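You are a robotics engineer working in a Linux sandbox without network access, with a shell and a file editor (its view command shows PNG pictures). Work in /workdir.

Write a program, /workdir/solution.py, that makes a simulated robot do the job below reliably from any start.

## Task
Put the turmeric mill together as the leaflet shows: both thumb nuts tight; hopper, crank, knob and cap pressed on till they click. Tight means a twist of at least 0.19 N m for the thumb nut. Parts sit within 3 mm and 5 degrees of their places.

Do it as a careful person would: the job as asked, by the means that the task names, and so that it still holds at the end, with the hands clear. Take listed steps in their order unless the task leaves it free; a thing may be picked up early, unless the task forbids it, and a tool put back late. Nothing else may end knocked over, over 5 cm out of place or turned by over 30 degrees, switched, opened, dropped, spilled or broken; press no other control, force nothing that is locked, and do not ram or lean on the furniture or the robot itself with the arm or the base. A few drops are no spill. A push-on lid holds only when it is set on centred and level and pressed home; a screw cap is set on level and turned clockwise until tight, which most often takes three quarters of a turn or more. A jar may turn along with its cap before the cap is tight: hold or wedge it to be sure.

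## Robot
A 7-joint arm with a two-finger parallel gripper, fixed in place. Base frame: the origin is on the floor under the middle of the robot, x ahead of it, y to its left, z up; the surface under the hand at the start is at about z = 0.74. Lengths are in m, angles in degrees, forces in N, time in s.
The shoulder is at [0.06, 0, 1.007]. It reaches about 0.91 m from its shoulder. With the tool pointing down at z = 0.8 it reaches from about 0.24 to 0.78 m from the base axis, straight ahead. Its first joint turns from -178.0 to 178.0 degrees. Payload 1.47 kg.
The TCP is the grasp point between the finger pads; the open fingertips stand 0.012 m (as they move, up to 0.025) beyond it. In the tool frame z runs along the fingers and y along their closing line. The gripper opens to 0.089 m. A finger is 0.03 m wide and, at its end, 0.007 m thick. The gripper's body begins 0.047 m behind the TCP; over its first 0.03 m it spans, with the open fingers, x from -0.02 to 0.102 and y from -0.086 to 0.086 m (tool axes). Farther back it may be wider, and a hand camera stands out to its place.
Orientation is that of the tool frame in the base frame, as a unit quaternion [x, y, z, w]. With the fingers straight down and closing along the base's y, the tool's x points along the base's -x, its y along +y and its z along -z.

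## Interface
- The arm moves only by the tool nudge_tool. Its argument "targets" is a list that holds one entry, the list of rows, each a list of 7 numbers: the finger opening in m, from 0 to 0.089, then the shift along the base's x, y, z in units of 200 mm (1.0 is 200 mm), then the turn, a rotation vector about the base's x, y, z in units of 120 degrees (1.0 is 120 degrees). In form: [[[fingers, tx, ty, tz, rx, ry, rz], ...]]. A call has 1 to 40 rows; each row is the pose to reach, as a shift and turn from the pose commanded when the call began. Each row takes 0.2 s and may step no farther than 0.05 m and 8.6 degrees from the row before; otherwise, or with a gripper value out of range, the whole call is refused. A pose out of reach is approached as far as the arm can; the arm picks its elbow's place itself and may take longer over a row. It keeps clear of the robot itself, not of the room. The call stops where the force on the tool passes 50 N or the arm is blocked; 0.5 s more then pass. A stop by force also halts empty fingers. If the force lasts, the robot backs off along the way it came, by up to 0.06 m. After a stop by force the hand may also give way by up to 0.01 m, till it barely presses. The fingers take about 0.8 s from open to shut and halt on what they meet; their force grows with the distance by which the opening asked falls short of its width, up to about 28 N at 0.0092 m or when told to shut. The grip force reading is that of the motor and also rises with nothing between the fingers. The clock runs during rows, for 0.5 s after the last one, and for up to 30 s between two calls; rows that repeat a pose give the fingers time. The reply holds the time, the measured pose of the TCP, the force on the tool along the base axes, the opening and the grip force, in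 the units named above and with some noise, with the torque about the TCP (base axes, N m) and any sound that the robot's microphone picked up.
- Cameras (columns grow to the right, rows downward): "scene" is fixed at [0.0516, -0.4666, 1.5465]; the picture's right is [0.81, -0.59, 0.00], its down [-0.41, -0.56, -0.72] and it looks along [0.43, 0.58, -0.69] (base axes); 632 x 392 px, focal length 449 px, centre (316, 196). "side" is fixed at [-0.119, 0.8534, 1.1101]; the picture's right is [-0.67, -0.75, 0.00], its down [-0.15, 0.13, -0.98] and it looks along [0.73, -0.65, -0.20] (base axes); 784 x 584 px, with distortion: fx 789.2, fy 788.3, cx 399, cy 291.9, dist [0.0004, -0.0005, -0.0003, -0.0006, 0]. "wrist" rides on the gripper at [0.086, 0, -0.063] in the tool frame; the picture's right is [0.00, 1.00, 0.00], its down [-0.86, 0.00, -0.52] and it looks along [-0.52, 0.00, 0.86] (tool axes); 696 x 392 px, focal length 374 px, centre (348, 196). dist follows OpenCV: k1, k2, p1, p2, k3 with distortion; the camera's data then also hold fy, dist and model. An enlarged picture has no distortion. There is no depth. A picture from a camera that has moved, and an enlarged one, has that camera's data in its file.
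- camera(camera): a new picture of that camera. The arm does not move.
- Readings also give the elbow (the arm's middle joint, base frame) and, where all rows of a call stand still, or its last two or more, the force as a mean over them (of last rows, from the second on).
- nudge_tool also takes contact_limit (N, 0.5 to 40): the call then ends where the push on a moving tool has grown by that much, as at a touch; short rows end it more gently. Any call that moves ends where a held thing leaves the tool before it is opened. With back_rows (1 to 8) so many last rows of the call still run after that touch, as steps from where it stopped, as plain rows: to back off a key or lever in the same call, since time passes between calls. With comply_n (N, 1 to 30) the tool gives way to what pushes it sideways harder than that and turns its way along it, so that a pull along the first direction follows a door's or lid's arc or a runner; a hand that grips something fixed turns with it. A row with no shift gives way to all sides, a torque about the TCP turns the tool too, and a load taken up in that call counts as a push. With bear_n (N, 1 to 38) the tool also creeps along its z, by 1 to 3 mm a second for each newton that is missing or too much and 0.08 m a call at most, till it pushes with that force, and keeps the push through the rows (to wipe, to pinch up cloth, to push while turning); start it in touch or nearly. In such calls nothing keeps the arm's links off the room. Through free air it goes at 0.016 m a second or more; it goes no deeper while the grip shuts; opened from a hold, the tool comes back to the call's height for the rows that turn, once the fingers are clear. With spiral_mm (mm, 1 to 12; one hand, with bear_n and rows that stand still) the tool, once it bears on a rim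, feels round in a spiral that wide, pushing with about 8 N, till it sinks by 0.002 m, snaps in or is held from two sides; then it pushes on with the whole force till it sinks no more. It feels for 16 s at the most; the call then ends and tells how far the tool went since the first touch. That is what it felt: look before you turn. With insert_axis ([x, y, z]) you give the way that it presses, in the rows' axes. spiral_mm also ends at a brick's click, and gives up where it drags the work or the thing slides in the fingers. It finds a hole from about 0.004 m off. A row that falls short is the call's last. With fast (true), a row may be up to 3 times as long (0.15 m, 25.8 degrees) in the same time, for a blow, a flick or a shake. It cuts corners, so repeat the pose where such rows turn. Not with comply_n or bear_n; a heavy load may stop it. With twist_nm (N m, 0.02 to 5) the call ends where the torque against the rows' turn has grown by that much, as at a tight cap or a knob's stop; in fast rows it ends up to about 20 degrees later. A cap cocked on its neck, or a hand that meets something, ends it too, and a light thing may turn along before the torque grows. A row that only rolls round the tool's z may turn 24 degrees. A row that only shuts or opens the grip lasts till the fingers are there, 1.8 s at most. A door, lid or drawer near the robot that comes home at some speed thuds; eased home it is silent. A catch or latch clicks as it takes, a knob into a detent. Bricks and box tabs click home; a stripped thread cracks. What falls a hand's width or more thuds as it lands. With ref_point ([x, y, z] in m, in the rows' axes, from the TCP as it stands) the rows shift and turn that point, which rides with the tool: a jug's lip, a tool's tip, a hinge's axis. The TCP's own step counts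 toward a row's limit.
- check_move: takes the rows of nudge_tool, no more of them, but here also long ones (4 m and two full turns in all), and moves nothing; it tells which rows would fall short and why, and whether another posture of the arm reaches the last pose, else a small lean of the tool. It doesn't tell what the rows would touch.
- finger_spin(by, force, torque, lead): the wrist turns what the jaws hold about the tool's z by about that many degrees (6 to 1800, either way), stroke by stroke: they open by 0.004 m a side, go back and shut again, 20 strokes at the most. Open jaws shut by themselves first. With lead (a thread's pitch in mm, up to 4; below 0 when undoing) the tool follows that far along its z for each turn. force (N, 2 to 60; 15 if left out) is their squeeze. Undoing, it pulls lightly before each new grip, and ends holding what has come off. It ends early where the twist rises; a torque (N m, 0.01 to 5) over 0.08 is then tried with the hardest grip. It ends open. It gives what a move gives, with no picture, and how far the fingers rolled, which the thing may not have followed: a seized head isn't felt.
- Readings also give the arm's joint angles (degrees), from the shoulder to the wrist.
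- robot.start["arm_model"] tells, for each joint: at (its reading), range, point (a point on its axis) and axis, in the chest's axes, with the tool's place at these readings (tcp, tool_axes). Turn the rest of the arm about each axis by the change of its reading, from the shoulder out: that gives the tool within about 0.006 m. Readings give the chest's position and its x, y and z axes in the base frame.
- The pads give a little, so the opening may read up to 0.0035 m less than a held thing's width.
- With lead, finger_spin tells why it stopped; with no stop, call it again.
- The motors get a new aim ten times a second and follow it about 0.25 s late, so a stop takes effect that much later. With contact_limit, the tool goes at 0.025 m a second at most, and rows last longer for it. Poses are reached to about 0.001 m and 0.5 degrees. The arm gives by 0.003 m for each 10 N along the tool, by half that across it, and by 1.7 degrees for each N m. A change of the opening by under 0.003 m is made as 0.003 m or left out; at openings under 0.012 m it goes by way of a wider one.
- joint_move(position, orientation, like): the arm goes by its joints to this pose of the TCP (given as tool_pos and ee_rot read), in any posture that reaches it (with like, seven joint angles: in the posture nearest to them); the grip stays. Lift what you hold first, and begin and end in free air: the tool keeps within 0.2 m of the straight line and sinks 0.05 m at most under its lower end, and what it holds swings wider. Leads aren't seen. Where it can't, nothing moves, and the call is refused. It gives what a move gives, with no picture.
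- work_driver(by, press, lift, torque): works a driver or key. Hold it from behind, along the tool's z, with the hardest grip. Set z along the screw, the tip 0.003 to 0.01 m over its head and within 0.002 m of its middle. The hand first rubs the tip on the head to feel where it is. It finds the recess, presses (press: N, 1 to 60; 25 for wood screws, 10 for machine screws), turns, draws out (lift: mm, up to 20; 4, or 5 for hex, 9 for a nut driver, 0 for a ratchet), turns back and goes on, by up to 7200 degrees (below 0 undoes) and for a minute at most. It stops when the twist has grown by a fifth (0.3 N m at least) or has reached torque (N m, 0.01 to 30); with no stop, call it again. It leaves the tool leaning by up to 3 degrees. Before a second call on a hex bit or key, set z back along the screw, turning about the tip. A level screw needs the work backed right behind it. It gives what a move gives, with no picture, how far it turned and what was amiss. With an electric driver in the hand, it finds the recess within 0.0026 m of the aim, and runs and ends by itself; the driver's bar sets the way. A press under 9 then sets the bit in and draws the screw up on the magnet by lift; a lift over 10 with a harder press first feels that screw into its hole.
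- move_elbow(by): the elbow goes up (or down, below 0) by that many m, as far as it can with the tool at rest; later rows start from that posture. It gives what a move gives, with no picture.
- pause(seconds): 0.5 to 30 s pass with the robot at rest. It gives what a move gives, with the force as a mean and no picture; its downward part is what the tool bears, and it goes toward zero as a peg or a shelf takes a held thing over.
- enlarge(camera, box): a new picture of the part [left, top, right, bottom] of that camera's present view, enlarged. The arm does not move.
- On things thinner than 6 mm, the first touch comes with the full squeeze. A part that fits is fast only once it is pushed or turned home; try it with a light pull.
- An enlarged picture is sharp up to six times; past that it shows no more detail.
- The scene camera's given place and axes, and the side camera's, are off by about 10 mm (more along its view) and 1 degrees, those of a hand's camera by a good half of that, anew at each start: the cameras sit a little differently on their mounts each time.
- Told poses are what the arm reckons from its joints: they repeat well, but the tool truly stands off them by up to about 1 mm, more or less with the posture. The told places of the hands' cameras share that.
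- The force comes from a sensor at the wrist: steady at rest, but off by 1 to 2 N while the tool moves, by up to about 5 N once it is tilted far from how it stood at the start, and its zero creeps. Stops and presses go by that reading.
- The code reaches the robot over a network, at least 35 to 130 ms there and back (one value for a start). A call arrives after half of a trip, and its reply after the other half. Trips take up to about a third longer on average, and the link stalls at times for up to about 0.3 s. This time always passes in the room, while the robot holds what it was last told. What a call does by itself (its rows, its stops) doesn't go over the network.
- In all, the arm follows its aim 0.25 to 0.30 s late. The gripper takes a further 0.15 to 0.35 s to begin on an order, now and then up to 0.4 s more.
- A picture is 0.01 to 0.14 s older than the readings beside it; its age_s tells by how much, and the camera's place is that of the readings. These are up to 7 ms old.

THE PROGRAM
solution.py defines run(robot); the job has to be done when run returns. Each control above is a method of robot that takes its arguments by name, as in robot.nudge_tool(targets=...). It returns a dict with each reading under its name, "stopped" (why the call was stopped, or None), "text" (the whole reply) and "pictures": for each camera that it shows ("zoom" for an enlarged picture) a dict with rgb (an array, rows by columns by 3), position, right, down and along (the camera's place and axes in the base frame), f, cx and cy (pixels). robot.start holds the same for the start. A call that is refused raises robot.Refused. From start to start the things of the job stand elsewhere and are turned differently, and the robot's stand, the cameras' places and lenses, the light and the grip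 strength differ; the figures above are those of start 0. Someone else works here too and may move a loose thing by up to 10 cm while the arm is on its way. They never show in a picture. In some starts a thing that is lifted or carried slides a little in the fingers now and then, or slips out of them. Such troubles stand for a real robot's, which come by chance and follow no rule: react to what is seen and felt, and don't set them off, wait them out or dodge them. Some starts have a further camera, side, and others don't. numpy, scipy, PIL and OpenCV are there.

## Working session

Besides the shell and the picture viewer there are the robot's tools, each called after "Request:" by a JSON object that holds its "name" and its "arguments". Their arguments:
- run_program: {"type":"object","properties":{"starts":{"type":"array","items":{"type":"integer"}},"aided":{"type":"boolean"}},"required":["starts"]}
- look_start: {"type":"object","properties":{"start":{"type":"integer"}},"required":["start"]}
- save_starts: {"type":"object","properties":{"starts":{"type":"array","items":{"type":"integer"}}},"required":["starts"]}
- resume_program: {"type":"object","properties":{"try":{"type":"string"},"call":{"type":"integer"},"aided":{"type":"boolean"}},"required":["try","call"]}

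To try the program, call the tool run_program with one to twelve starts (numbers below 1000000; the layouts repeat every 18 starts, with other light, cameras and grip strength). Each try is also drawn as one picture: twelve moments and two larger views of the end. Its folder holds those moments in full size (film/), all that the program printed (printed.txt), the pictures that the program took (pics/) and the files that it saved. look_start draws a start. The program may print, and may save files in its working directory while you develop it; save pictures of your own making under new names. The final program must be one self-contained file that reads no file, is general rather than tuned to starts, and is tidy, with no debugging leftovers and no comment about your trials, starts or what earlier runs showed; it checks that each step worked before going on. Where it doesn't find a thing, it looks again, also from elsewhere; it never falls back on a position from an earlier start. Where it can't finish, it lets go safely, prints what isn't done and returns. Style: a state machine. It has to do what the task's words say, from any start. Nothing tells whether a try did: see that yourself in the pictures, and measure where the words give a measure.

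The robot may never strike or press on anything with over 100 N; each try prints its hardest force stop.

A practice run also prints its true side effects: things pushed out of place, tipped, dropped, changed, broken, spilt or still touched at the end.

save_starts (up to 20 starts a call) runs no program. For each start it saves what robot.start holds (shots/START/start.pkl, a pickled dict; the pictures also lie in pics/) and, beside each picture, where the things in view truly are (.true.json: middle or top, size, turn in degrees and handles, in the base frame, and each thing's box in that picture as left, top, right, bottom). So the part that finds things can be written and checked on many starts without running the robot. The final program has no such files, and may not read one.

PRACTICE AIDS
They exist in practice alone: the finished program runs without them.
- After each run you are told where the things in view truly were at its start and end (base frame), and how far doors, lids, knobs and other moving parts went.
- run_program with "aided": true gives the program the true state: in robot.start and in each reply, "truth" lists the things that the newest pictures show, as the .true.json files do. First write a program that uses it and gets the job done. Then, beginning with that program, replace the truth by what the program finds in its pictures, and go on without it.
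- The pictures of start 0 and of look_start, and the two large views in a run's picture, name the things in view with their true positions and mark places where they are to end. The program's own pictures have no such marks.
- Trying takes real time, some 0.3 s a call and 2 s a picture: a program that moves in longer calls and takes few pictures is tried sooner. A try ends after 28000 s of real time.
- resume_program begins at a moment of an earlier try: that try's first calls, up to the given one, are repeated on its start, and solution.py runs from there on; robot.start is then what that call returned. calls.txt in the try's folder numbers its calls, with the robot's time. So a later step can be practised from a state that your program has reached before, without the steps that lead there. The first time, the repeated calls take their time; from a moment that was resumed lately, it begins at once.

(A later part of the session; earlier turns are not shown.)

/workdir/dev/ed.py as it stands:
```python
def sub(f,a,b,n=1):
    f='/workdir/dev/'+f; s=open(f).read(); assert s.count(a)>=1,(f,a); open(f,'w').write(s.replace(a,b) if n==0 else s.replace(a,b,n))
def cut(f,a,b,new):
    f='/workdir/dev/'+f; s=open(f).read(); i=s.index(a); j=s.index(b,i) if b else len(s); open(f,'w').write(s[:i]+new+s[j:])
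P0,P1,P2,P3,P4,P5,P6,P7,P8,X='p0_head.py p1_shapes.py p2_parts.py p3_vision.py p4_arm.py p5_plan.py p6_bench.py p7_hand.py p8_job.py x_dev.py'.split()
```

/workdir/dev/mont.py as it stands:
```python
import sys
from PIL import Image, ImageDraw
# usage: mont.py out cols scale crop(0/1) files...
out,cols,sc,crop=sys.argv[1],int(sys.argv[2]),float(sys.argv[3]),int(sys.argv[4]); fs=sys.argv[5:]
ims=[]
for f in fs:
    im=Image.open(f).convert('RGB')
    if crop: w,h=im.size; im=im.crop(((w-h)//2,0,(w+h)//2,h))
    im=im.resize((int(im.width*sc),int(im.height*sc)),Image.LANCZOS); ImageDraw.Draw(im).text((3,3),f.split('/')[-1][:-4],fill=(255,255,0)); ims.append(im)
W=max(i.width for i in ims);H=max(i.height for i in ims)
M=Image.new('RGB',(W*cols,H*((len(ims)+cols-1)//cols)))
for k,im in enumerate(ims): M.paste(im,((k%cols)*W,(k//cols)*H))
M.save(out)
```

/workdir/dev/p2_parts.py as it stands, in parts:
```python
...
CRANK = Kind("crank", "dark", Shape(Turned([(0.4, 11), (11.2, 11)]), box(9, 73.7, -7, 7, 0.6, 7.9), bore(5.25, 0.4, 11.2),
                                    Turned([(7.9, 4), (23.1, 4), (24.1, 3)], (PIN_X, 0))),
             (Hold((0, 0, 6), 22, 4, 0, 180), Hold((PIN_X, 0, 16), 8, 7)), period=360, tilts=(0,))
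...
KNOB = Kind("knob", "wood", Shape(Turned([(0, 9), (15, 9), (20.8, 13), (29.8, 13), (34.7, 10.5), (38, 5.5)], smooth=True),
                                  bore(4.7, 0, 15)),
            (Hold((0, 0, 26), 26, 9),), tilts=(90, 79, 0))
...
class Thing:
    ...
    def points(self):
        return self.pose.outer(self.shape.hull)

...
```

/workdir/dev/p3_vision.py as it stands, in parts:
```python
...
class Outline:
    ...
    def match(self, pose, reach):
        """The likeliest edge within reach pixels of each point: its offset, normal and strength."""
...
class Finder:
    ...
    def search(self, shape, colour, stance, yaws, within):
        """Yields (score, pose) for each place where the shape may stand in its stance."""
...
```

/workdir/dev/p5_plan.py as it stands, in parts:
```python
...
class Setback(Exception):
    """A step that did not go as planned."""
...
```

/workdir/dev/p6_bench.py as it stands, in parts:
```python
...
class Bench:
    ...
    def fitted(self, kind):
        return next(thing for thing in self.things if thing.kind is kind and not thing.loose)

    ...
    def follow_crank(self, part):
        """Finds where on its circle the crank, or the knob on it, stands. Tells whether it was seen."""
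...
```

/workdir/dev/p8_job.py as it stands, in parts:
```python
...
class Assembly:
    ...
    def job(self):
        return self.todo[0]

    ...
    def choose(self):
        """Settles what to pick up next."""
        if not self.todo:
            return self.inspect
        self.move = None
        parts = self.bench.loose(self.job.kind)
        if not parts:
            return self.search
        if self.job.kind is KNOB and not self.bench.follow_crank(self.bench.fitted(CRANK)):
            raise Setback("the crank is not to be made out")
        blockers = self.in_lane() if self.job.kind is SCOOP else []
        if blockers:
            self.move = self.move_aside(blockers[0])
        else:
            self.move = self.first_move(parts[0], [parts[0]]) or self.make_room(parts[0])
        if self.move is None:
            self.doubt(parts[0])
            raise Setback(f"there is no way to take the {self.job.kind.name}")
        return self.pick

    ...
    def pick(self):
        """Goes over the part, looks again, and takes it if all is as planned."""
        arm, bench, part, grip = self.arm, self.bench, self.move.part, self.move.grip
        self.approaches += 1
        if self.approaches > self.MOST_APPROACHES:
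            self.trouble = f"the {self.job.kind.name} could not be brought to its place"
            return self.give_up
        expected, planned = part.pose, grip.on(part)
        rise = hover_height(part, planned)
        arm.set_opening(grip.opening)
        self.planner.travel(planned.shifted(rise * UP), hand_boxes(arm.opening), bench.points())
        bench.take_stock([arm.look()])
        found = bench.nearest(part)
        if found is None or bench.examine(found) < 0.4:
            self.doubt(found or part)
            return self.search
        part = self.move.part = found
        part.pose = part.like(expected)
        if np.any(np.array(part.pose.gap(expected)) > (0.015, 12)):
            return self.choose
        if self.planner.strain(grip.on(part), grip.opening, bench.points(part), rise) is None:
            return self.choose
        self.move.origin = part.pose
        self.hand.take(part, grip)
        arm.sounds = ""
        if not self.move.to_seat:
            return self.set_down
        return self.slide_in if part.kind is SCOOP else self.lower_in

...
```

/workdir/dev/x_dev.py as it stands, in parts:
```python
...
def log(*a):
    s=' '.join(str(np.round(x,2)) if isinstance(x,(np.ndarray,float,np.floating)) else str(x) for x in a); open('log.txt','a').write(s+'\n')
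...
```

Request:
{"name": "run_program", "arguments": {"starts": [6,7,1,2,11,12,13,14]}}

```text
start 6: the program ran to its end; ended at 1081 s after 507 calls; force stops 0; side effects: none; picture: runs/026_start6/film.png
truly, at the start (base frame, m): catch scoop middle [0.456, 0.073, 0.757], turned 59.0 degrees; six-sided ring burr middle [0.629, 0.327, 0.757], turned -42.0 degrees; mill spindle middle [0.644, 0.194, 0.808], turned -97.0 degrees; brass spacer middle [0.703, 0.277, 0.746], turned -159.0 degrees; cone burr middle [0.574, 0.432, 0.753], turned -135.0 degrees; feed auger middle [0.728, 0.164, 0.75], turned -99.0 degrees; bearing bridge middle [0.517, -0.065, 0.745], turned -81.0 degrees; flanged bush middle [0.707, -0.147, 0.749], turned -80.0 degrees; fineness ring middle [0.683, -0.437, 0.745], turned -76.0 degrees; brass hopper middle [0.881, -0.098, 0.762], turned -23.0 degrees; thumb nut middle [0.769, -0.238, 0.747], turned 152.0 degrees; thumb nut middle [0.893, -0.223, 0.747], turned 53.0 degrees; mill crank middle [0.633, -0.145, 0.752], turned 81.0 degrees; crank knob middle [0.709, -0.32, 0.753], turned -29.0 degrees; red spindle cap middle [0.429, -0.164, 0.747], turned -123.0 degrees
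truly, at the end (base frame, m): catch scoop middle [0.648, 0.025, 0.767], turned -90.0 degrees; six-sided ring burr middle [0.668, 0.025, 0.819], turned -30.0 degrees; mill spindle middle [0.668, 0.024, 0.861], turned -22.0 degrees; brass spacer middle [0.668, 0.025, 0.814], turned -105.0 degrees; cone burr middle [0.668, 0.025, 0.833], turned -89.0 degrees; feed auger middle [0.668, 0.024, 0.857], turned 34.0 degrees; bearing bridge middle [0.668, 0.025, 0.879], turned 90.0 degrees; flanged bush middle [0.668, 0.024, 0.884], turned 52.0 degrees; fineness ring middle [0.668, 0.024, 0.898], turned 39.0 degrees; brass hopper middle [0.668, 0.025, 0.842], turned 97.0 degrees; thumb nut middle [0.668, 0.075, 0.891], turned -126.0 degrees; thumb nut middle [0.668, -0.025, 0.891], turned -9.0 degrees; mill crank middle [0.668, -0.008, 0.916], turned -91.0 degrees; crank knob middle [0.667, -0.043, 0.931], turned 180.0 degrees; red spindle cap middle [0.669, 0.023, 0.924], turned -4.0 degrees; spindle holder middle [0.645, 0.194, 0.755], turned -97.0 degrees
The mill is put together.

start 7: the program ran to its end; ended at 1049 s after 495 calls; force stops 0; side effects: none; picture: runs/026_start7/film.png
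truly, at the start (base frame, m): catch scoop middle [0.445, 0.01, 0.757], turned 115.0 degrees; six-sided ring burr middle [0.606, -0.061, 0.757], turned 78.0 degrees; mill spindle middle [0.572, 0.381, 0.808], turned -72.0 degrees; brass spacer middle [0.31, 0.258, 0.746], turned 126.0 degrees; cone burr middle [0.465, 0.298, 0.753], turned -156.0 degrees; feed auger middle [0.595, 0.554, 0.75], turned 166.0 degrees; bearing bridge middle [0.671, 0.242, 0.745], turned 96.0 degrees; flanged bush middle [0.712, -0.231, 0.749], turned 87.0 degrees; fineness ring middle [0.568, -0.252, 0.745], turned -66.0 degrees; brass hopper middle [0.556, -0.163, 0.762], turned 111.0 degrees; thumb nut middle [0.415, 0.228, 0.747], turned -5.0 degrees; thumb nut middle [0.544, -0.312, 0.747], turned 5.0 degrees; mill crank middle [0.437, -0.333, 0.752], turned -55.0 degrees; crank knob middle [0.42, -0.092, 0.753], turned -47.0 degrees; red spindle cap middle [0.887, -0.127, 0.747], turned 109.0 degrees; spindle holder middle [0.572, 0.381, 0.755], turned -72.0 degrees
truly, at the end (base frame, m): catch scoop middle [0.598, 0.075, 0.767], turned -90.0 degrees; six-sided ring burr middle [0.618, 0.075, 0.819], turned 90.0 degrees; mill spindle middle [0.619, 0.074, 0.861], turned -14.0 degrees; brass spacer middle [0.618, 0.075, 0.814], turned 153.0 degrees; cone burr middle [0.618, 0.075, 0.833], turned -102.0 degrees; feed auger middle [0.618, 0.074, 0.857], turned -147.0 degrees; bearing bridge middle [0.618, 0.075, 0.879], turned 90.0 degrees; flanged bush middle [0.619, 0.074, 0.884], turned -173.0 degrees; fineness ring middle [0.619, 0.074, 0.898], turned 48.0 degrees; brass hopper middle [0.618, 0.075, 0.842], turned -143.0 degrees; thumb nut middle [0.618, 0.125, 0.891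], turned 35.0 degrees; thumb nut middle [0.618, 0.025, 0.891], turned -99.0 degrees; mill crank middle [0.618, 0.042, 0.916], turned -92.0 degrees; crank knob middle [0.617, 0.007, 0.931], turned 46.0 degrees; red spindle cap middle [0.619, 0.073, 0.924], turned -163.0 degrees; spindle holder middle [0.571, 0.38, 0.755], turned -72.0 degrees
! 599 thumb nut the arm was stopped on its way (stopped in row 31: the held thing left
The mill is put together.

start 1: the program ran to its end; ended at 1038 s after 513 calls; force stops 0; side effects: none; picture: runs/026_start1/film.png
truly, at the start (base frame, m): catch scoop middle [0.43, 0.236, 0.757], turned -81.0 degrees; six-sided ring burr middle [0.526, 0.56, 0.757], turned 14.0 degrees; mill spindle middle [0.681, 0.337, 0.808], turned -74.0 degrees; brass spacer middle [0.537, 0.423, 0.746], turned -18.0 degrees; cone burr middle [0.684, 0.451, 0.753], turned 15.0 degrees; feed auger middle [0.48, 0.407, 0.75], turned -21.0 degrees; bearing bridge middle [0.719, 0.175, 0.745], turned -110.0 degrees; flanged bush middle [0.52, 0.139, 0.749], turned 36.0 degrees; fineness ring middle [0.387, 0.101, 0.745], turned 87.0 degrees; brass hopper middle [0.56, -0.188, 0.762], turned -81.0 degrees; thumb nut middle [0.735, -0.077, 0.747], turned 2.0 degrees; thumb nut middle [0.763, -0.263, 0.747], turned -156.0 degrees; mill crank middle [0.526, -0.089, 0.752], turned 159.0 degrees; crank knob middle [0.438, -0.166, 0.753], turned 24.0 degrees; red spindle cap middle [0.735, -0.032, 0.747], turned -173.0 degrees
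truly, at the end (base frame, m): catch scoop middle [0.598, 0.125, 0.767], turned -90.0 degrees; six-sided ring burr middle [0.618, 0.125, 0.819], turned 30.0 degrees; mill spindle middle [0.618, 0.124, 0.861], turned -13.0 degrees; brass spacer middle [0.618, 0.125, 0.814], turned 15.0 degrees; cone burr middle [0.618, 0.125, 0.833], turned 60.0 degrees; feed auger middle [0.618, 0.124, 0.857], turned 15.0 degrees; bearing bridge middle [0.618, 0.124, 0.879], turned -90.0 degrees; flanged bush middle [0.618, 0.124, 0.884], turned 112.0 degrees; fineness ring middle [0.618, 0.124, 0.898], turned 156.0 degrees; brass hopper middle [0.618, 0.125, 0.842], turned 24.0 degrees; thumb nut middle [0.618, 0.175, 0.891], turned 164.0 degrees; thumb nut middle [0.618, 0.075, 0.891], turned -90.0 degrees; mill crank middle [0.618, 0.092, 0.916], turned -90.0 degrees; crank knob middle [0.619, 0.057, 0.931], turned -180.0 degrees; red spindle cap middle [0.618, 0.123, 0.924], turned -81.0 degrees; spindle holder middle [0.68, 0.337, 0.755], turned -74.0 degrees
The mill is put together.

start 2: the program ran to its end; ended at 1187 s after 571 calls; force stops 0; side effects: none; picture: runs/026_start2/film.png
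truly, at the start (base frame, m): catch scoop middle [0.71, 0.231, 0.757], turned 73.0 degrees; six-sided ring burr middle [0.592, 0.187, 0.757], turned 41.0 degrees; mill spindle middle [0.648, 0.345, 0.808], turned -90.0 degrees; brass spacer middle [0.749, 0.37, 0.746], turned 42.0 degrees; cone burr middle [0.553, 0.371, 0.753], turned 151.0 degrees; feed auger middle [0.532, 0.101, 0.75], turned 14.0 degrees; bearing bridge middle [0.554, -0.328, 0.745], turned -31.0 degrees; flanged bush middle [0.485, 0.107, 0.749], turned -61.0 degrees; fineness ring middle [0.67, -0.352, 0.745], turned 146.0 degrees; brass hopper middle [0.549, -0.164, 0.762], turned -10.0 degrees; thumb nut middle [0.453, -0.241, 0.747], turned -95.0 degrees; thumb nut middle [0.416, 0.033, 0.747], turned 33.0 degrees; mill crank middle [0.672, -0.06, 0.752], turned -61.0 degrees; crank knob middle [0.737, -0.212, 0.753], turned 32.0 degrees; red spindle cap middle [0.531, 0.036, 0.747], turned 0.0 degrees
truly, at the end (base frame, m): catch scoop middle [0.598, 0.075, 0.767], turned -90.0 degrees; six-sided ring burr middle [0.618, 0.075, 0.819], turned -150.0 degrees; mill spindle middle [0.618, 0.074, 0.861], turned -31.0 degrees; brass spacer middle [0.618, 0.075, 0.814], turned 114.0 degrees; cone burr middle [0.618, 0.075, 0.833], turned -163.0 degrees; feed auger middle [0.618, 0.075, 0.857], turned 22.0 degrees; bearing bridge middle [0.618, 0.075, 0.879], turned 90.0 degrees; flanged bush middle [0.618, 0.074, 0.884], turned -15.0 degrees; fineness ring middle [0.618, 0.074, 0.898], turned -19.0 degrees; brass hopper middle [0.618, 0.075, 0.842], turned 94.0 degrees; thumb nut middle [0.618, 0.025, 0.891], turned -135.0 degrees; thumb nut middle [0.618, 0.125, 0.891], turned 102.0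 degrees; mill crank middle [0.618, 0.042, 0.916], turned -90.0 degrees; crank knob middle [0.618, 0.007, 0.931], turned -136.0 degrees; red spindle cap middle [0.618, 0.073, 0.924], turned 104.0 degrees; spindle holder middle [0.648, 0.345, 0.755], turned -90.0 degrees
! 502 thumb nut the arm was stopped on its way (stopped in row 25: the held thing left
! 932 fineness ring the arm was stopped on its way (stopped in row 20: the held thing left
The mill is put together.

start 11: the program ran to its end; ended at 1107 s after 547 calls; force stops 0; side effects: none; picture: runs/026_start11/film.png
truly, at the start (base frame, m): catch scoop middle [0.537, 0.351, 0.757], turned -49.0 degrees; six-sided ring burr middle [0.371, 0.237, 0.757], turned -47.0 degrees; mill spindle middle [0.671, 0.305, 0.808], turned -57.0 degrees; brass spacer middle [0.694, 0.465, 0.746], turned -133.0 degrees; cone burr middle [0.431, 0.252, 0.753], turned 117.0 degrees; feed auger middle [0.777, 0.181, 0.75], turned 109.0 degrees; bearing bridge middle [0.48, -0.238, 0.745], turned 153.0 degrees; flanged bush middle [0.445, -0.006, 0.749], turned 96.0 degrees; fineness ring middle [0.543, -0.367, 0.745], turned 61.0 degrees; brass hopper middle [0.655, -0.118, 0.762], turned 44.0 degrees; thumb nut middle [0.78, -0.18, 0.747], turned -119.0 degrees; thumb nut middle [0.514, -0.005, 0.747], turned -176.0 degrees; mill crank middle [0.478, 0.047, 0.752], turned -8.0 degrees; crank knob middle [0.492, -0.065, 0.753], turned -151.0 degrees; red spindle cap middle [0.67, -0.264, 0.747], turned 79.0 degrees
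truly, at the end (base frame, m): catch scoop middle [0.598, 0.074, 0.767], turned -90.0 degrees; six-sided ring burr middle [0.618, 0.075, 0.819], turned -30.0 degrees; mill spindle middle [0.618, 0.075, 0.861], turned 3.0 degrees; brass spacer middle [0.618, 0.075, 0.814], turned -64.0 degrees; cone burr middle [0.618, 0.075, 0.833], turned 173.0 degrees; feed auger middle [0.618, 0.075, 0.857], turned 162.0 degrees; bearing bridge middle [0.618, 0.076, 0.879], turned -90.0 degrees; flanged bush middle [0.618, 0.075, 0.884], turned 180.0 degrees; fineness ring middle [0.618, 0.074, 0.898], turned -169.0 degrees; brass hopper middle [0.618, 0.075, 0.842], turned 149.0 degrees; thumb nut middle [0.618, 0.125, 0.891], turned -48.0 degrees; thumb nut middle [0.618, 0.025, 0.891], turned -61.0 degrees; mill crank middle [0.618, 0.042, 0.916], turned -91.0 degrees; crank knob middle [0.618, 0.008, 0.931], turned -57.0 degrees; red spindle cap middle [0.619, 0.074, 0.924], turned -162.0 degrees; spindle holder middle [0.671, 0.305, 0.755], turned -57.0 degrees
! 451 thumb nut the arm was stopped on its way (stopped in row 10: the held thing left
The mill is put together.

start 12: the program ran to its end; ended at 1051 s after 501 calls; force stops 0; side effects: none; picture: runs/026_start12/film.png
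truly, at the start (base frame, m): catch scoop middle [0.469, 0.484, 0.757], turned -49.0 degrees; six-sided ring burr middle [0.684, 0.387, 0.757], turned 37.0 degrees; mill spindle middle [0.687, 0.285, 0.808], turned -74.0 degrees; brass spacer middle [0.482, 0.34, 0.746], turned -81.0 degrees; cone burr middle [0.71, 0.131, 0.753], turned -74.0 degrees; feed auger middle [0.562, 0.447, 0.75], turned -42.0 degrees; bearing bridge middle [0.46, 0.074, 0.745], turned -42.0 degrees; flanged bush middle [0.537, -0.031, 0.749], turned 121.0 degrees; fineness ring middle [0.478, -0.136, 0.745], turned -23.0 degrees; brass hopper middle [0.766, 0.048, 0.762], turned -103.0 degrees; thumb nut middle [0.538, 0.232, 0.747], turned 66.0 degrees; thumb nut middle [0.555, -0.127, 0.747], turned 41.0 degrees; mill crank middle [0.674, -0.174, 0.752], turned 24.0 degrees; crank knob middle [0.785, -0.064, 0.753], turned -56.0 degrees; red spindle cap middle [0.759, -0.142, 0.747], turned 153.0 degrees
truly, at the end (base frame, m): catch scoop middle [0.598, 0.124, 0.767], turned -90.0 degrees; six-sided ring burr middle [0.618, 0.125, 0.819], turned 90.0 degrees; mill spindle middle [0.618, 0.124, 0.861], turned -15.0 degrees; brass spacer middle [0.618, 0.125, 0.814], turned -21.0 degrees; cone burr middle [0.618, 0.125, 0.833], turned 47.0 degrees; feed auger middle [0.618, 0.125, 0.857], turned 6.0 degrees; bearing bridge middle [0.618, 0.125, 0.879], turned 90.0 degrees; flanged bush middle [0.618, 0.124, 0.884], turned -143.0 degrees; fineness ring middle [0.618, 0.124, 0.898], turned 89.0 degrees; brass hopper middle [0.618, 0.125, 0.842], turned -28.0 degrees; thumb nut middle [0.618, 0.175, 0.891], turned 104.0 degrees; thumb nut middle [0.618, 0.075, 0.891], turned 130.0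 degrees; mill crank middle [0.618, 0.092, 0.916], turned -91.0 degrees; crank knob middle [0.617, 0.058, 0.931], turned 20.0 degrees; red spindle cap middle [0.618, 0.124, 0.924], turned -118.0 degrees; spindle holder middle [0.687, 0.286, 0.755], turned -74.0 degrees
The mill is put together.

start 13: the program ran to its end; ended at 1032 s after 481 calls; force stops 0; side effects: none; picture: runs/026_start13/film.png
truly, at the start (base frame, m): catch scoop middle [0.585, 0.337, 0.757], turned -94.0 degrees; six-sided ring burr middle [0.437, 0.397, 0.757], turned 160.0 degrees; mill spindle middle [0.73, 0.274, 0.808], turned -85.0 degrees; brass spacer middle [0.652, 0.164, 0.746], turned -45.0 degrees; cone burr middle [0.699, 0.368, 0.753], turned 112.0 degrees; feed auger middle [0.565, 0.024, 0.75], turned 8.0 degrees; bearing bridge middle [0.634, -0.306, 0.745], turned 118.0 degrees; flanged bush middle [0.797, -0.015, 0.749], turned 155.0 degrees; fineness ring middle [0.847, -0.171, 0.745], turned -110.0 degrees; brass hopper middle [0.494, -0.098, 0.762], turned 15.0 degrees; thumb nut middle [0.784, 0.07, 0.747], turned 125.0 degrees; thumb nut middle [0.582, -0.099, 0.747], turned 48.0 degrees; mill crank middle [0.668, -0.127, 0.752], turned 78.0 degrees; crank knob middle [0.622, -0.426, 0.753], turned -10.0 degrees; red spindle cap middle [0.422, -0.218, 0.747], turned -74.0 degrees
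truly, at the end (base frame, m): catch scoop middle [0.648, 0.025, 0.767], turned -90.0 degrees; six-sided ring burr middle [0.668, 0.025, 0.819], turned 150.0 degrees; mill spindle middle [0.668, 0.024, 0.861], turned -10.0 degrees; brass spacer middle [0.668, 0.025, 0.814], turned 4.0 degrees; cone burr middle [0.668, 0.025, 0.833], turned 165.0 degrees; feed auger middle [0.668, 0.024, 0.857], turned 82.0 degrees; bearing bridge middle [0.668, 0.024, 0.879], turned -90.0 degrees; flanged bush middle [0.668, 0.024, 0.884], turned -95.0 degrees; fineness ring middle [0.668, 0.024, 0.898], turned 1.0 degrees; brass hopper middle [0.668, 0.025, 0.842], turned 120.0 degrees; thumb nut middle [0.668, -0.025, 0.891], turned -15.0 degrees; thumb nut middle [0.668, 0.075, 0.891], turned 135.0 degrees; mill crank middle [0.667, -0.009, 0.916], turned -91.0 degrees; crank knob middle [0.667, -0.043, 0.931], turned 1.0 degrees; red spindle cap middle [0.668, 0.023, 0.924], turned 45.0 degrees; spindle holder middle [0.73, 0.274, 0.755], turned -85.0 degrees
The mill is put together.

start 14: the program ran to its end; ended at 968 s after 457 calls; force stops 0; side effects: none; picture: runs/026_start14/film.png
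truly, at the start (base frame, m): catch scoop middle [0.49, 0.404, 0.757], turned -176.0 degrees; six-sided ring burr middle [0.451, 0.249, 0.757], turned -149.0 degrees; mill spindle middle [0.681, 0.439, 0.808], turned -84.0 degrees; brass spacer middle [0.595, 0.409, 0.746], turned 53.0 degrees; cone burr middle [0.715, 0.28, 0.753], turned 13.0 degrees; feed auger middle [0.53, 0.299, 0.75], turned 3.0 degrees; bearing bridge middle [0.721, -0.313, 0.745], turned 51.0 degrees; flanged bush middle [0.532, 0.072, 0.749], turned 12.0 degrees; fineness ring middle [0.464, -0.004, 0.745], turned 31.0 degrees; brass hopper middle [0.531, -0.161, 0.762], turned -52.0 degrees; thumb nut middle [0.723, 0.09, 0.747], turned -20.0 degrees; thumb nut middle [0.41, 0.099, 0.747], turned -69.0 degrees; mill crank middle [0.757, -0.032, 0.752], turned 84.0 degrees; crank knob middle [0.665, -0.038, 0.753], turned 91.0 degrees; red spindle cap middle [0.462, -0.282, 0.747], turned 153.0 degrees
truly, at the end (base frame, m): catch scoop middle [0.598, 0.125, 0.767], turned -90.0 degrees; six-sided ring burr middle [0.618, 0.125, 0.819], turned -149.0 degrees; mill spindle middle [0.618, 0.125, 0.861], turned -22.0 degrees; brass spacer middle [0.618, 0.125, 0.814], turned 110.0 degrees; cone burr middle [0.618, 0.125, 0.833], turned 72.0 degrees; feed auger middle [0.618, 0.125, 0.857], turned 78.0 degrees; bearing bridge middle [0.618, 0.125, 0.879], turned 90.0 degrees; flanged bush middle [0.618, 0.125, 0.884], turned -114.0 degrees; fineness ring middle [0.618, 0.124, 0.898], turned 119.0 degrees; brass hopper middle [0.618, 0.125, 0.842], turned 51.0 degrees; thumb nut middle [0.618, 0.175, 0.891], turned 63.0 degrees; thumb nut middle [0.618, 0.075, 0.891], turned -15.0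 degrees; mill crank middle [0.618, 0.092, 0.916], turned -90.0 degrees; crank knob middle [0.618, 0.058, 0.931], turned -120.0 degrees; red spindle cap middle [0.618, 0.124, 0.924], turned -87.0 degrees; mill leaflet middle [0.871, 0.341, 0.873], turned -91.0 degrees
The mill is put together.
```

```bash
cd /workdir; cat > dev/sm.py <<'E'
import sys,re,glob,numpy as np
for d in sorted(glob.glob(f'/workdir/runs/{sys.argv[1]}_*'),key=lambda s:int(s.split('start')[-1])):
    L=open(d+'/log.txt').read()
    F=[np.linalg.norm(np.array(m.split(),float)) for m in re.findall(r'F \[(.*?)\]',L)]
    cur=None; snaps=[]; tw=[]; notes=[]; sights={}
    for l in L.splitlines():
        m=re.match(r'== pick (.*) #',l)
        if m: cur=m[1]
        if 'snap' in l or 'click' in l and 'heard' in l: snaps.append(cur[:3])
        if 'finger' in l and 'twist' in l: tw.append(re.search(r'\[(.*?)\]',l)[1].split()[2])
        if 'sight [' in l: sights[cur]=sights.get(cur,0)+1
        if 'crack' in l or 'thud' in l or 'HIGH' in l or 'take_again' in l or 'turn_crank' in l or 'put_back' in l: notes.append(cur[:6]+':'+re.search('crack|thud|HIGH|take_again|turn_crank|put_back',l)[0])
    print(d.split('_')[-1],'snaps',','.join(snaps),'twist',tw,'maxF',round(max(F)),'picks',L.count('== pick'),'resight',{k:v for k,v in sights.items() if v>1+(k=='thumb nut')},*notes,re.search(r'cpu \S+ todo \d+',L)[0] if 'END' in L else '')
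E
python3 dev/sm.py 026; python3 dev/sm.py 025; grep "finger" runs/026_start14/log.txt | cut -c1-250; grep -h "follow" runs/026_*/log.txt
```

```text
start1 snaps hop,cra,cap,kno twist ['145.4', '146.4'] maxF 34 picks 21 resight {} knob:turn_crank cpu 69.37 todo 0
start2 snaps hop,cra,cap,kno twist ['143.9', '146.1'] maxF 26 picks 25 resight {} cpu 86.58 todo 0
start6 snaps hop,cra,cap,kno twist ['145.5', '145.4'] maxF 24 picks 21 resight {} cpu 77.0 todo 0
start7 snaps hop,cra,cap,kno twist ['145.8', '145.1'] maxF 27 picks 19 resight {} thumb :thud knob:turn_crank cpu 66.23 todo 0
start11 snaps hop,cra,cap,kno twist ['146.1', '147.3'] maxF 36 picks 21 resight {'spacer': 2} knob:turn_crank cpu 78.1 todo 0
start12 snaps hop,cra,cap,kno twist ['144.4', '143.3'] maxF 33 picks 21 resight {} cpu 74.97 todo 0
start13 snaps hop,cra,cap,kno twist ['144.7', '144.5'] maxF 27 picks 19 resight {} thumb :HIGH cpu 81.76 todo 0
start14 snaps hop,cra,cap,kno twist ['147.6', '147.'] maxF 36 picks 16 resight {} knob:turn_crank cpu 58.68 todo 0
start3 snaps hop,cra,cap,kno twist ['144.7', '144.'] maxF 20 picks 20 resight {} cpu 70.69 todo 0
start4 snaps hop,cra,cap,kno twist ['146.1', '145.1'] maxF 30 picks 22 resight {} cpu 84.57 todo 0
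start5 snaps hop,cra,cap,kno twist ['147.1', '144.1'] maxF 25 picks 20 resight {} cpu 65.15 todo 0
start6 snaps hop,cra,cap twist ['144.7', '145.1'] maxF 24 picks 21 resight {} knob:thud cpu 80.78 todo 1
start7 snaps  twist [] maxF 2 picks 18 resight {} cpu 909.75 todo 14
start8 snaps hop,cra,cap,kno twist ['143.6', '143.8'] maxF 19 picks 21 resight {} cpu 160.04 todo 0
start9 snaps hop,cra,cap,kno twist ['143.8', '143.4'] maxF 26 picks 19 resight {} cone b:thud thumb :HIGH cpu 67.19 todo 0
start10 snaps hop,cra,cap,kno twist ['145.1', '146.7'] maxF 28 picks 18 resight {'thumb nut': 3} cpu 63.39 todo 0
   #259 finger t 466.4 [-50.1  -1.4 148.5] F [0.  0.  0.6] w 38.7  {'fingers rolled': 1130.0}
   #260 finger t 528.4 [-50.6  -1.5 147.6] F [0.4 0.1 0.4] w 38.4  {'fingers rolled': 910.0}
   #261 finger t 553.4 [-50.   -1.  147.6] F [0.2 0.  0.4] w 38.4 the twist at the wrist rose to the torque asked for {'fingers rolled': 109.0}
   #282 finger t 644.3 [ 49.3  -0.2 148.5] F [0.4 0.4 0.5] w 38.7  {'fingers rolled': 1150.0}
   #283 finger t 705.3 [ 49.3  -0.6 146.7] F [0.3 0.4 0.6] w 38.4  {'fingers rolled': 920.0}
   #284 finger t 737.5 [ 49.5  -0.7 147. ] F [0.3 0.4 0.3] w 38.4 the twist at the wrist rose to the torque asked for {'fingers rolled': 111.0}
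  follow crank True [  0.9   -0.19 164.  ] -0.65 s074
  follow crank True [  1.06  -0.29 164.  ] -0.89 s077
  follow knob True [ 68.2   -3.12 172.  ] 87.0 s084
  follow knob True [ 67.77   0.55 171.9 ] 87.02 s085
  follow crank True [  0.09  -0.7  164.  ] -0.11 s071
  follow crank True [  0.36  -0.98 164.  ] -0.13 s074
  follow crank True [ -0.03  -0.92 164.  ] -0.16 s078
  follow knob True [ 67.18  -1.36 172.  ] 225.0 s085
  follow knob True [ 66.99  -0.8  172.2 ] 222.19 s086
  follow crank True [ -0.05  -0.05 164.  ] 0.15 s063
  follow crank True [ -0.01  -0.13 164.  ] 0.17 s065
  follow crank True [  0.95  -0.12 164.  ] 0.05 s067
  follow crank True [  0.11  -0.07 164.  ] 0.14 s069
  follow crank True [  1.02  -0.07 164.  ] 0.11 s072
  follow crank True [  0.01  -0.15 164.  ] 0.08 s076
  follow knob True [ 67.17  -0.92 172.  ] -87.0 s082
  follow crank True [  0.78  -0.36 164.  ] -0.56 s067
  follow crank True [  0.81  -0.41 164.  ] -0.44 s070
  follow knob True [ 67.91  -1.12 172.  ] 267.0 s077
  follow crank True [  0.82  -0.64 164.  ] -0.33 s064
  follow crank True [  1.38  -0.89 164.  ] -0.14 s067
  follow knob True [ 67.57  -1.86 172.  ] 147.0 s073
  follow knob True [ 67.48   0.08 171.8 ] 147.07 s074
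  follow crank True [  0.92  -0.31 164.  ] 0.15 s079
  follow crank True [  1.33   0.57 164.  ] -0.02 s082
  follow knob True [ 67.99   0.09 172.  ] 132.0 s088
  follow crank True [  1.26   0.26 164.  ] -0.02 s072
  follow crank True [  1.15   0.13 164.  ] -0.0 s075
  follow knob True [ 67.28  -0.46 172.  ] 90.0 s081
  follow crank True [  0.71  -0.23 164.  ] -0.22 s067
  follow crank True [  0.94  -0.2  164.  ] -0.2 s070
  follow knob True [ 67.54  -1.43 172.  ] -45.0 s077
  follow knob True [ 68.43  -0.36 172.  ] -47.91 s078
```

View /workdir/runs/026_start14/film.png

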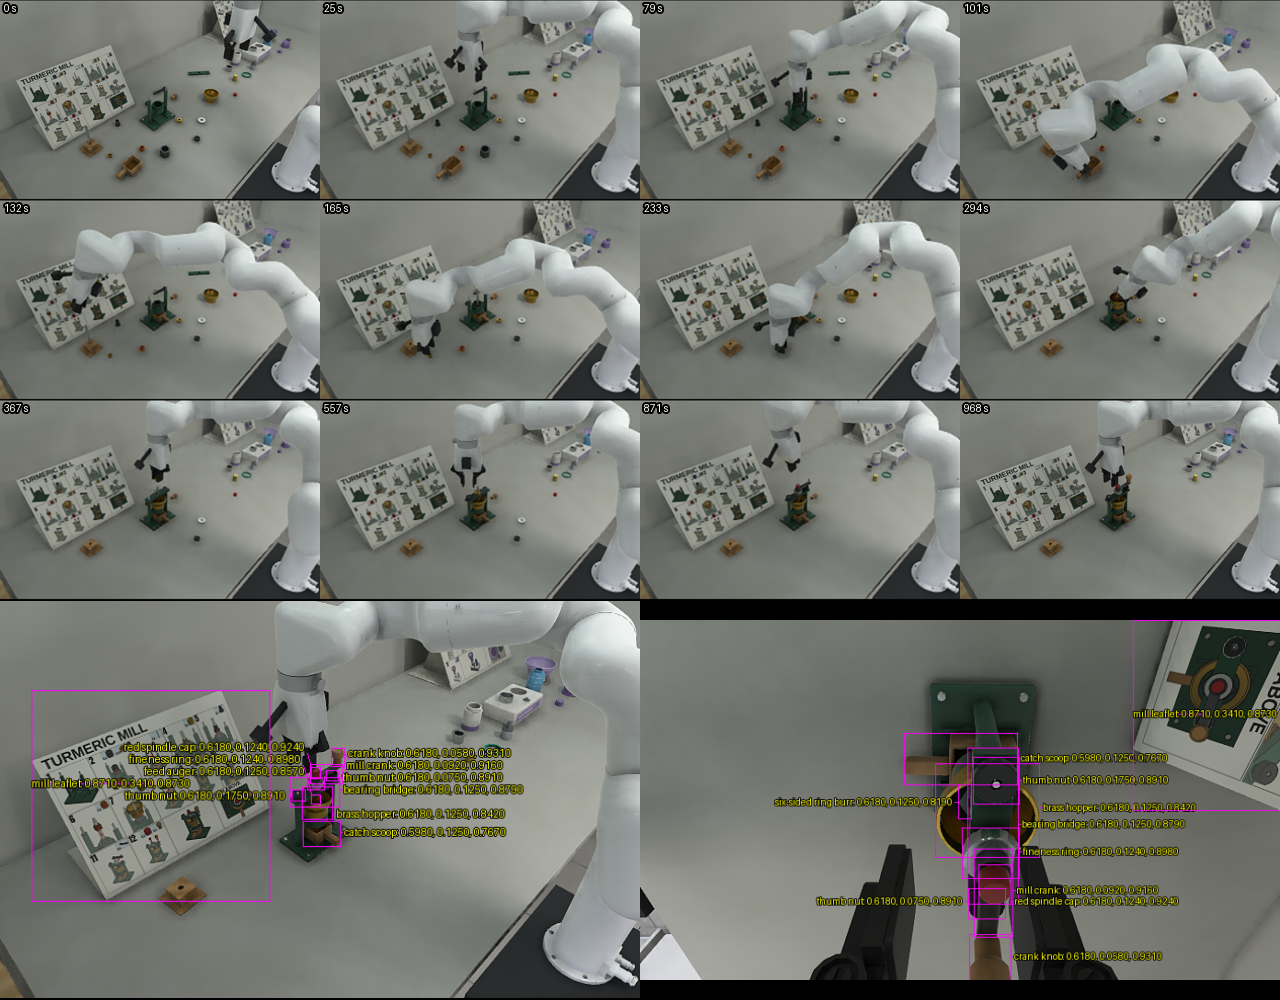

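```bash
cd /workdir; sed -n '/follow crank/,/lower_in knob/p' runs/026_start6/log.txt | grep -v '^   #' | cut -c1-170; for s in 1 2 11 12 13; do echo; echo $s; grep "== pick\|!!\|stock +" runs/026_start$s/log.txt | tail -n +2 | cut -c1-125 | awk '{k=$3; if (/seat$/ && k!=p && !f) {} else print; f=!(/seat$/); p=k}'; done
```

```text
  follow crank True [  1.26   0.26 164.  ] -0.02 s072
== pick knob #450 t 1006.0 [0.725, -0.33, 0.753] tilt 90 lean -35 cost 5.87 [ 0.59 -0.27  0.74]
  found [ 0.02 -0.15 -0.08] [ 0.   0.  -0.2] 0.96 s073
  set_down knob #459 t 1019.2
  route 1 29 z 74 cpu 0.07
  inhand [-0.18  0.19  0.13] [-0.  0. -0.] 0.92 [292.6 -80.3  14.6] s074
  follow crank True [  1.15   0.13 164.  ] -0.0 s075
== pick knob #468 t 1035.8 [0.586, -0.268, 0.74] tilt 0 lean 0 cost 0.42 seat
  found [-0.06 -0.01 -0.01] [0. 0. 0.] 0.88 s076
  lower_in knob #477 t 1048.1

1
== pick bush #57 t 95.2 [0.52, 0.14, 0.74] tilt 0 lean 0 cost 0.89 [0.47 0.04 0.74]
== pick scoop #71 t 115.8 [0.451, 0.239, 0.74] tilt 0 lean 15 cost 3.33 seat
  stock + spindle h(0.68,0.34)0.65 - spindle h(0.68,0.34)0.35 s012
== pick spacer #115 t 180.4 [0.537, 0.423, 0.74] tilt 0 lean 0 cost 0.48 seat
  stock +  - spacer(0.54,0.42)0.00 s017
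  stock + spacer(0.52,0.37,T90)0.64 -  s018
== pick spacer #123 t 192.5 [0.527, 0.363, 0.748] tilt 90 lean -35 cost 4.38 [0.55 0.32 0.74]
  stock + spacer(0.52,0.37)0.58 hopper(0.57,-0.22)0.52 - hopper(0.56,-0.19)0.32 spacer(0.52,0.37,T90)0.32 s019
== pick spacer #128 t 199.3 [0.52, 0.369, 0.74] tilt 0 lean 0 cost 0.8 seat
  stock + hopper(0.56,-0.19)0.55 - hopper(0.57,-0.22)0.07 s033
== pick hopper #197 t 302.4 [0.56, -0.188, 0.74] tilt 0 lean 0 cost 0.44 seat
== pick thumb nut #275 t 418.5 [0.763, -0.262, 0.74] tilt 0 lean 10 cost 1.44 [ 0.61 -0.21  0.74]
== pick thumb nut #289 t 437.7 [0.734, -0.076, 0.74] tilt 0 lean 0 cost 1.03 seat
== pick thumb nut #313 t 622.3 [0.611, -0.211, 0.74] tilt 0 lean 0 cost 0.44 seat
== pick knob #438 t 936.9 [0.456, -0.159, 0.753] tilt 90 lean -35 cost 4.58 [ 0.43 -0.17  0.74]
== pick knob #456 t 964.8 [0.435, -0.167, 0.74] tilt 0 lean 0 cost 0.51 seat

2
== pick cap #57 t 101.6 [0.531, 0.035, 0.74] tilt 0 lean 0 cost 1.38 [ 0.5  -0.02  0.74]
== pick bush #72 t 124.6 [0.486, 0.107, 0.74] tilt 0 lean 0 cost 0.66 [0.46 0.18 0.74]
  stock + auger(0.53,0.10)0.56 - auger(0.53,0.10)0.41 s008
== pick auger #87 t 147.6 [0.533, 0.101, 0.74] tilt 0 lean 0 cost 1.75 [0.57 0.23 0.74]
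== pick scoop #102 t 171.7 [0.691, 0.237, 0.74] tilt 0 lean 0 cost 1.04 [0.4  0.33 0.74]
== pick scoop #117 t 196.6 [0.399, 0.333, 0.74] tilt 0 lean 15 cost 2.63 seat
!! recover the arm was stopped on its way (stopped in row 25: the held thing left the tool; the commanded pose is now the mea
  stock + thumb nut(0.52,0.17,T45)0.71 -  s049
== pick thumb nut #316 t 511.0 [0.416, 0.032, 0.74] tilt 0 lean 0 cost 1.05 seat
== pick thumb nut #339 t 701.7 [0.522, 0.178, 0.745] tilt 45 lean 0 cost 1.57 [0.49 0.19 0.74]
== pick thumb nut #353 t 723.2 [0.489, 0.191, 0.74] tilt 0 lean 0 cost 0.44 seat
!! recover the arm was stopped on its way (stopped in row 20: the held thing left the tool; the commanded pose is now the mea
  stock + fineness (0.74,0.02)0.46 -  s061
== pick fineness ring #394 t 941.3 [0.737, 0.018, 0.74] tilt 0 lean 0 cost 0.41 seat
  stock + fineness (0.80,0.02)0.33 - fineness (0.74,0.02)0.00 s062
== pick fineness ring #402 t 953.3 [0.799, 0.019, 0.74] tilt 0 lean 10 cost 1.41 seat
== pick crank #423 t 985.0 [0.658, -0.033, 0.74] tilt 0 lean 0 cost 3.45 [ 0.62 -0.1   0.74]
== pick crank #437 t 1005.5 [0.621, -0.096, 0.74] tilt 0 lean 0 cost 0.74 seat
== pick knob #512 t 1104.8 [0.754, -0.203, 0.753] tilt 90 lean -35 cost 4.47 [ 0.62 -0.18  0.74]
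== pick knob #530 t 1136.4 [0.621, -0.183, 0.74] tilt 0 lean 0 cost 0.42 seat

11
== pick crank #57 t 93.0 [0.448, 0.05, 0.741] tilt 0 lean 0 cost 1.25 [0.38 0.15 0.74]
== pick scoop #72 t 117.5 [0.553, 0.364, 0.741] tilt 0 lean 15 cost 2.11 seat
== pick thumb nut #268 t 414.9 [0.78, -0.182, 0.741] tilt 0 lean 10 cost 1.41 [ 0.63 -0.15  0.74]
== pick thumb nut #282 t 435.3 [0.514, -0.006, 0.741] tilt 0 lean 0 cost 1.02 seat
!! recover the arm was stopped on its way (stopped in row 10: the held thing left the tool; the commanded pose is now the mea
  stock + thumb nut(0.48,0.03,T45)0.73 -  s046
== pick thumb nut #299 t 458.2 [0.472, 0.031, 0.746] tilt 45 lean 0 cost 0.93 [ 0.44 -0.    0.74]
== pick thumb nut #313 t 481.1 [0.63, -0.153, 0.741] tilt 0 lean 0 cost 0.4 seat
== pick thumb nut #337 t 664.4 [0.44, -0.0, 0.741] tilt 0 lean 0 cost 0.79 seat
== pick knob #456 t 974.5 [0.477, -0.075, 0.754] tilt 90 lean 0 cost 0.73 [ 0.48 -0.07  0.75]
== pick knob #474 t 1003.3 [0.476, -0.069, 0.754] tilt 90 lean -35 cost 4.42 [ 0.49 -0.07  0.74]
  stock + knob(0.50,-0.07,T90)0.79 - knob(0.50,-0.07,T90)0.15 s075
== pick knob #492 t 1033.5 [0.495, -0.069, 0.741] tilt 0 lean 0 cost 0.44 seat

12
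== pick bridge #57 t 98.4 [0.46, 0.073, 0.74] tilt 0 lean 0 cost 0.86 [0.37 0.22 0.74]
== pick scoop #72 t 121.5 [0.485, 0.497, 0.74] tilt 0 lean 15 cost 2.01 seat
== pick thumb nut #283 t 599.7 [0.554, -0.128, 0.74] tilt 0 lean 0 cost 0.4 seat
== pick knob #400 t 904.5 [0.795, -0.08, 0.753] tilt 90 lean -35 cost 4.48 [ 0.65 -0.06  0.74]
== pick knob #408 t 913.0 [0.794, -0.079, 0.753] tilt 90 lean 0 cost 0.74 [ 0.66 -0.07  0.75]
== pick knob #416 t 924.9 [0.795, -0.08, 0.753] tilt 90 lean 0 cost 1.26 [ 0.64 -0.08  0.75]
== pick knob #424 t 939.2 [0.795, -0.08, 0.753] tilt 90 lean 5 cost 1.26 [ 0.66 -0.07  0.75]
== pick knob #442 t 966.1 [0.663, -0.071, 0.753] tilt 90 lean -35 cost 4.85 [ 0.65 -0.06  0.74]
  stock + knob(0.65,-0.06,T90)0.79 - knob(0.65,-0.06,T90)0.11 s073
== pick knob #460 t 999.4 [0.647, -0.062, 0.74] tilt 0 lean 0 cost 0.44 seat

13
== pick auger #57 t 100.2 [0.566, 0.025, 0.74] tilt 0 lean 0 cost 1.11 [0.54 0.13 0.74]
== pick scoop #72 t 122.9 [0.606, 0.336, 0.74] tilt 0 lean 15 cost 2.28 seat
  stock + auger(0.57,0.18)0.54 - auger(0.54,0.13)0.00 s024
== pick auger #163 t 262.3 [0.568, 0.177, 0.74] tilt 0 lean 0 cost 0.43 seat
  stock + auger(0.57,0.18)0.58 - auger(0.57,0.18)0.47 s025
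== pick hopper #184 t 291.2 [0.495, -0.097, 0.74] tilt 0 lean 0 cost 0.42 seat
== pick thumb nut #284 t 599.0 [0.785, 0.071, 0.74] tilt 0 lean 10 cost 1.95 [0.62 0.18 0.74]
== pick thumb nut #300 t 624.0 [0.621, 0.182, 0.74] tilt 0 lean 0 cost 0.42 seat
== pick knob #422 t 952.7 [0.641, -0.429, 0.753] tilt 90 lean -35 cost 5.25 [ 0.54 -0.35  0.74]
== pick knob #440 t 982.5 [0.537, -0.347, 0.74] tilt 0 lean 0 cost 0.44 seat
```

```bash
cd /workdir; sed -n '/== pick knob/,/lower_in knob/p' runs/026_start12/log.txt | grep -v '^   #\|follow\|route' | cut -c1-170; python3 dev/mont.py /tmp/m.jpg 3 0.6 0 $(ls runs/026_start12/s0[67]*knob_hover*.jpg | head -6)
```

```text
== pick knob #400 t 904.5 [0.795, -0.08, 0.753] tilt 90 lean -35 cost 4.48 [ 0.65 -0.06  0.74]
  found [-0.03 -0.44 -0.28] [ 0.  -0.  -0.2] 0.92 s064
== pick knob #408 t 913.0 [0.794, -0.079, 0.753] tilt 90 lean 0 cost 0.74 [ 0.66 -0.07  0.75]
  found [-0.28 -0.23  0.04] [-0.   0.  -1.4] 0.78 s066
== pick knob #416 t 924.9 [0.795, -0.08, 0.753] tilt 90 lean 0 cost 1.26 [ 0.64 -0.08  0.75]
  found [-0.28 -0.2  -0.03] [-0.  -0.  -0.8] 0.87 s068
== pick knob #424 t 939.2 [0.795, -0.08, 0.753] tilt 90 lean 5 cost 1.26 [ 0.66 -0.07  0.75]
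  found [-0.13  0.08  0.05] [-0.   0.  -0.3] 0.78 s070
  set_down knob #433 t 954.3
  inhand [-0.2   0.12 -0.02] [-0.  0.  0.] 0.85 [195.7  45.2  27.5] s071
== pick knob #442 t 966.1 [0.663, -0.071, 0.753] tilt 90 lean -35 cost 4.85 [ 0.65 -0.06  0.74]
  stock + knob(0.65,-0.06,T90)0.79 - knob(0.65,-0.06,T90)0.11 s073
  found [-0.05 -0.09 -0.09] [ 0.   0.  -0.1] 0.91 s074
  set_down knob #451 t 982.7
  inhand [ 0.37  0.13 -0.26] [-0.  0. -0.] 0.73 [185.7  29.3  15.7] s075
== pick knob #460 t 999.4 [0.647, -0.062, 0.74] tilt 0 lean 0 cost 0.44 seat
  found [-0.15  0.11 -0.03] [0. 0. 0.] 0.85 s077
  lower_in knob #469 t 1012.1
```

View /tmp/m.jpg

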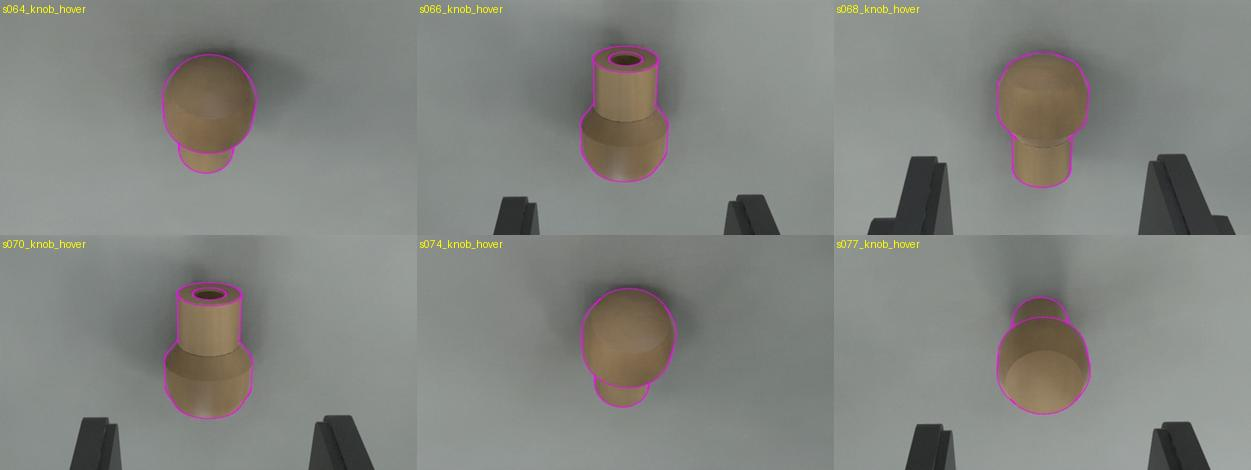

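```bash
cd /workdir; python3 - <<'E'
exec(open('/workdir/dev/ed.py').read())
sub(P8,"bench.points(part), rise) is None:\n            return self.choose","bench.points(part), rise - 0.015) is None:\n            return self.choose")
sub(P8,'''        if self.job.kind is KNOB and not self.bench.follow_crank(self.bench.fitted(CRANK)):
            raise Setback("the crank is not to be made out")
''','''        if self.job.kind is KNOB and parts[0].tilt < 20 and not self.bench.follow_crank(self.bench.fitted(CRANK)):
            raise Setback("the crank is not to be made out")
''')
E
python3 - <<'E'
import re,glob
for f in sorted(glob.glob('/workdir/runs/0[12]*/log.txt')):
    L=open(f).read().splitlines(); cur=None; t0=0
    for i,l in enumerate(L):
        m=re.match(r'\s+(lower_in|set_down|slide_in) (.*) #\d+ t (\S+)',l)
        if m: cur=m[2]; t0=float(m[3]); st=m[1]
        m=re.match(r'== pick (.*) #',l)
        if m: cur=m[1]; st='pick'
        if l.startswith('!! recover') and ('left' in l or 'slipped' in l):
            t=float(re.search(r'#\d+ (\S+)',l)[1]); nxt=next((x for x in L[i:] if 'stock +' in x or 'measure' in x),'')
            print(f.split('/')[-2],cur,st,round(t-t0,1),re.search(r'\[.*\]',l)[0],nxt[:60].strip())
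E
```

```text
017_start0 spacer lower_in 4.4 [-118.4   23.7  224.8] !! recover the arm was stopped on its way (the held thing le
022_start0 scoop slide_in 4.5 [-176.  -120.8  210.8] !! recover the arm was stopped on its way (the held thing le
023_start0 hopper pick 33.4 [ 58.2 181.4  41.8] stock + hopper(0.89,0.03,T76)0.56 -  s035
023_start0 hopper pick 30.7 [154.6  29.3  41.4] stock + hopper(0.65,-0.03)0.82 -  s043
023_start0 bush lower_in 1.9 [ 238.1 -171.4   42. ] !! recover the arm was stopped on its way (stopped in row 5:
023_start0 fineness ring lower_in 2.7 [190.3  91.6  41.5] !! recover the arm was stopped on its way (stopped in row 10
023_start0 cap lower_in 2.9 [111.3 103.8  40.9] !! recover the arm was stopped on its way (stopped in row 9:
024_start2 thumb nut lower_in 4.3 [ -33.  -245.9   40.6] !! recover the arm was stopped on its way (stopped in row 18
024_start2 thumb nut lower_in 5.5 [-146.2   -1.2  171.1] !! recover the arm was stopped on its way (stopped in row 24
024_start2 thumb nut set_down 4.6 [ -68.7 -234.7   59.4] !! recover the arm was stopped on its way (stopped in row 16
024_start2 fineness ring lower_in 4.9 [ -1.1 111.2  52.2] !! recover the arm was stopped on its way (stopped in row 21
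024_start2 fineness ring lower_in 4.3 [ -0.7 110.  112.1] !! recover the arm was stopped on its way (stopped in row 18
025_start9 cone burr lower_in 4.2 [ -74.2 -130.3  212.3] !! recover the arm was stopped on its way (stopped in row 18
026_start11 thumb nut lower_in 2.7 [  25.7 -159.1   42. ] !! recover the arm was stopped on its way (stopped in row 10
026_start2 thumb nut lower_in 5.5 [-104.2 -107.5   40.7] !! recover the arm was stopped on its way (stopped in row 25
026_start2 fineness ring lower_in 5.3 [ 54.8 119.6  69.7] !! recover the arm was stopped on its way (stopped in row 20
026_start7 thumb nut lower_in 6.8 [172.4  -0.1 172.8] !! recover the arm was stopped on its way (stopped in row 31
```

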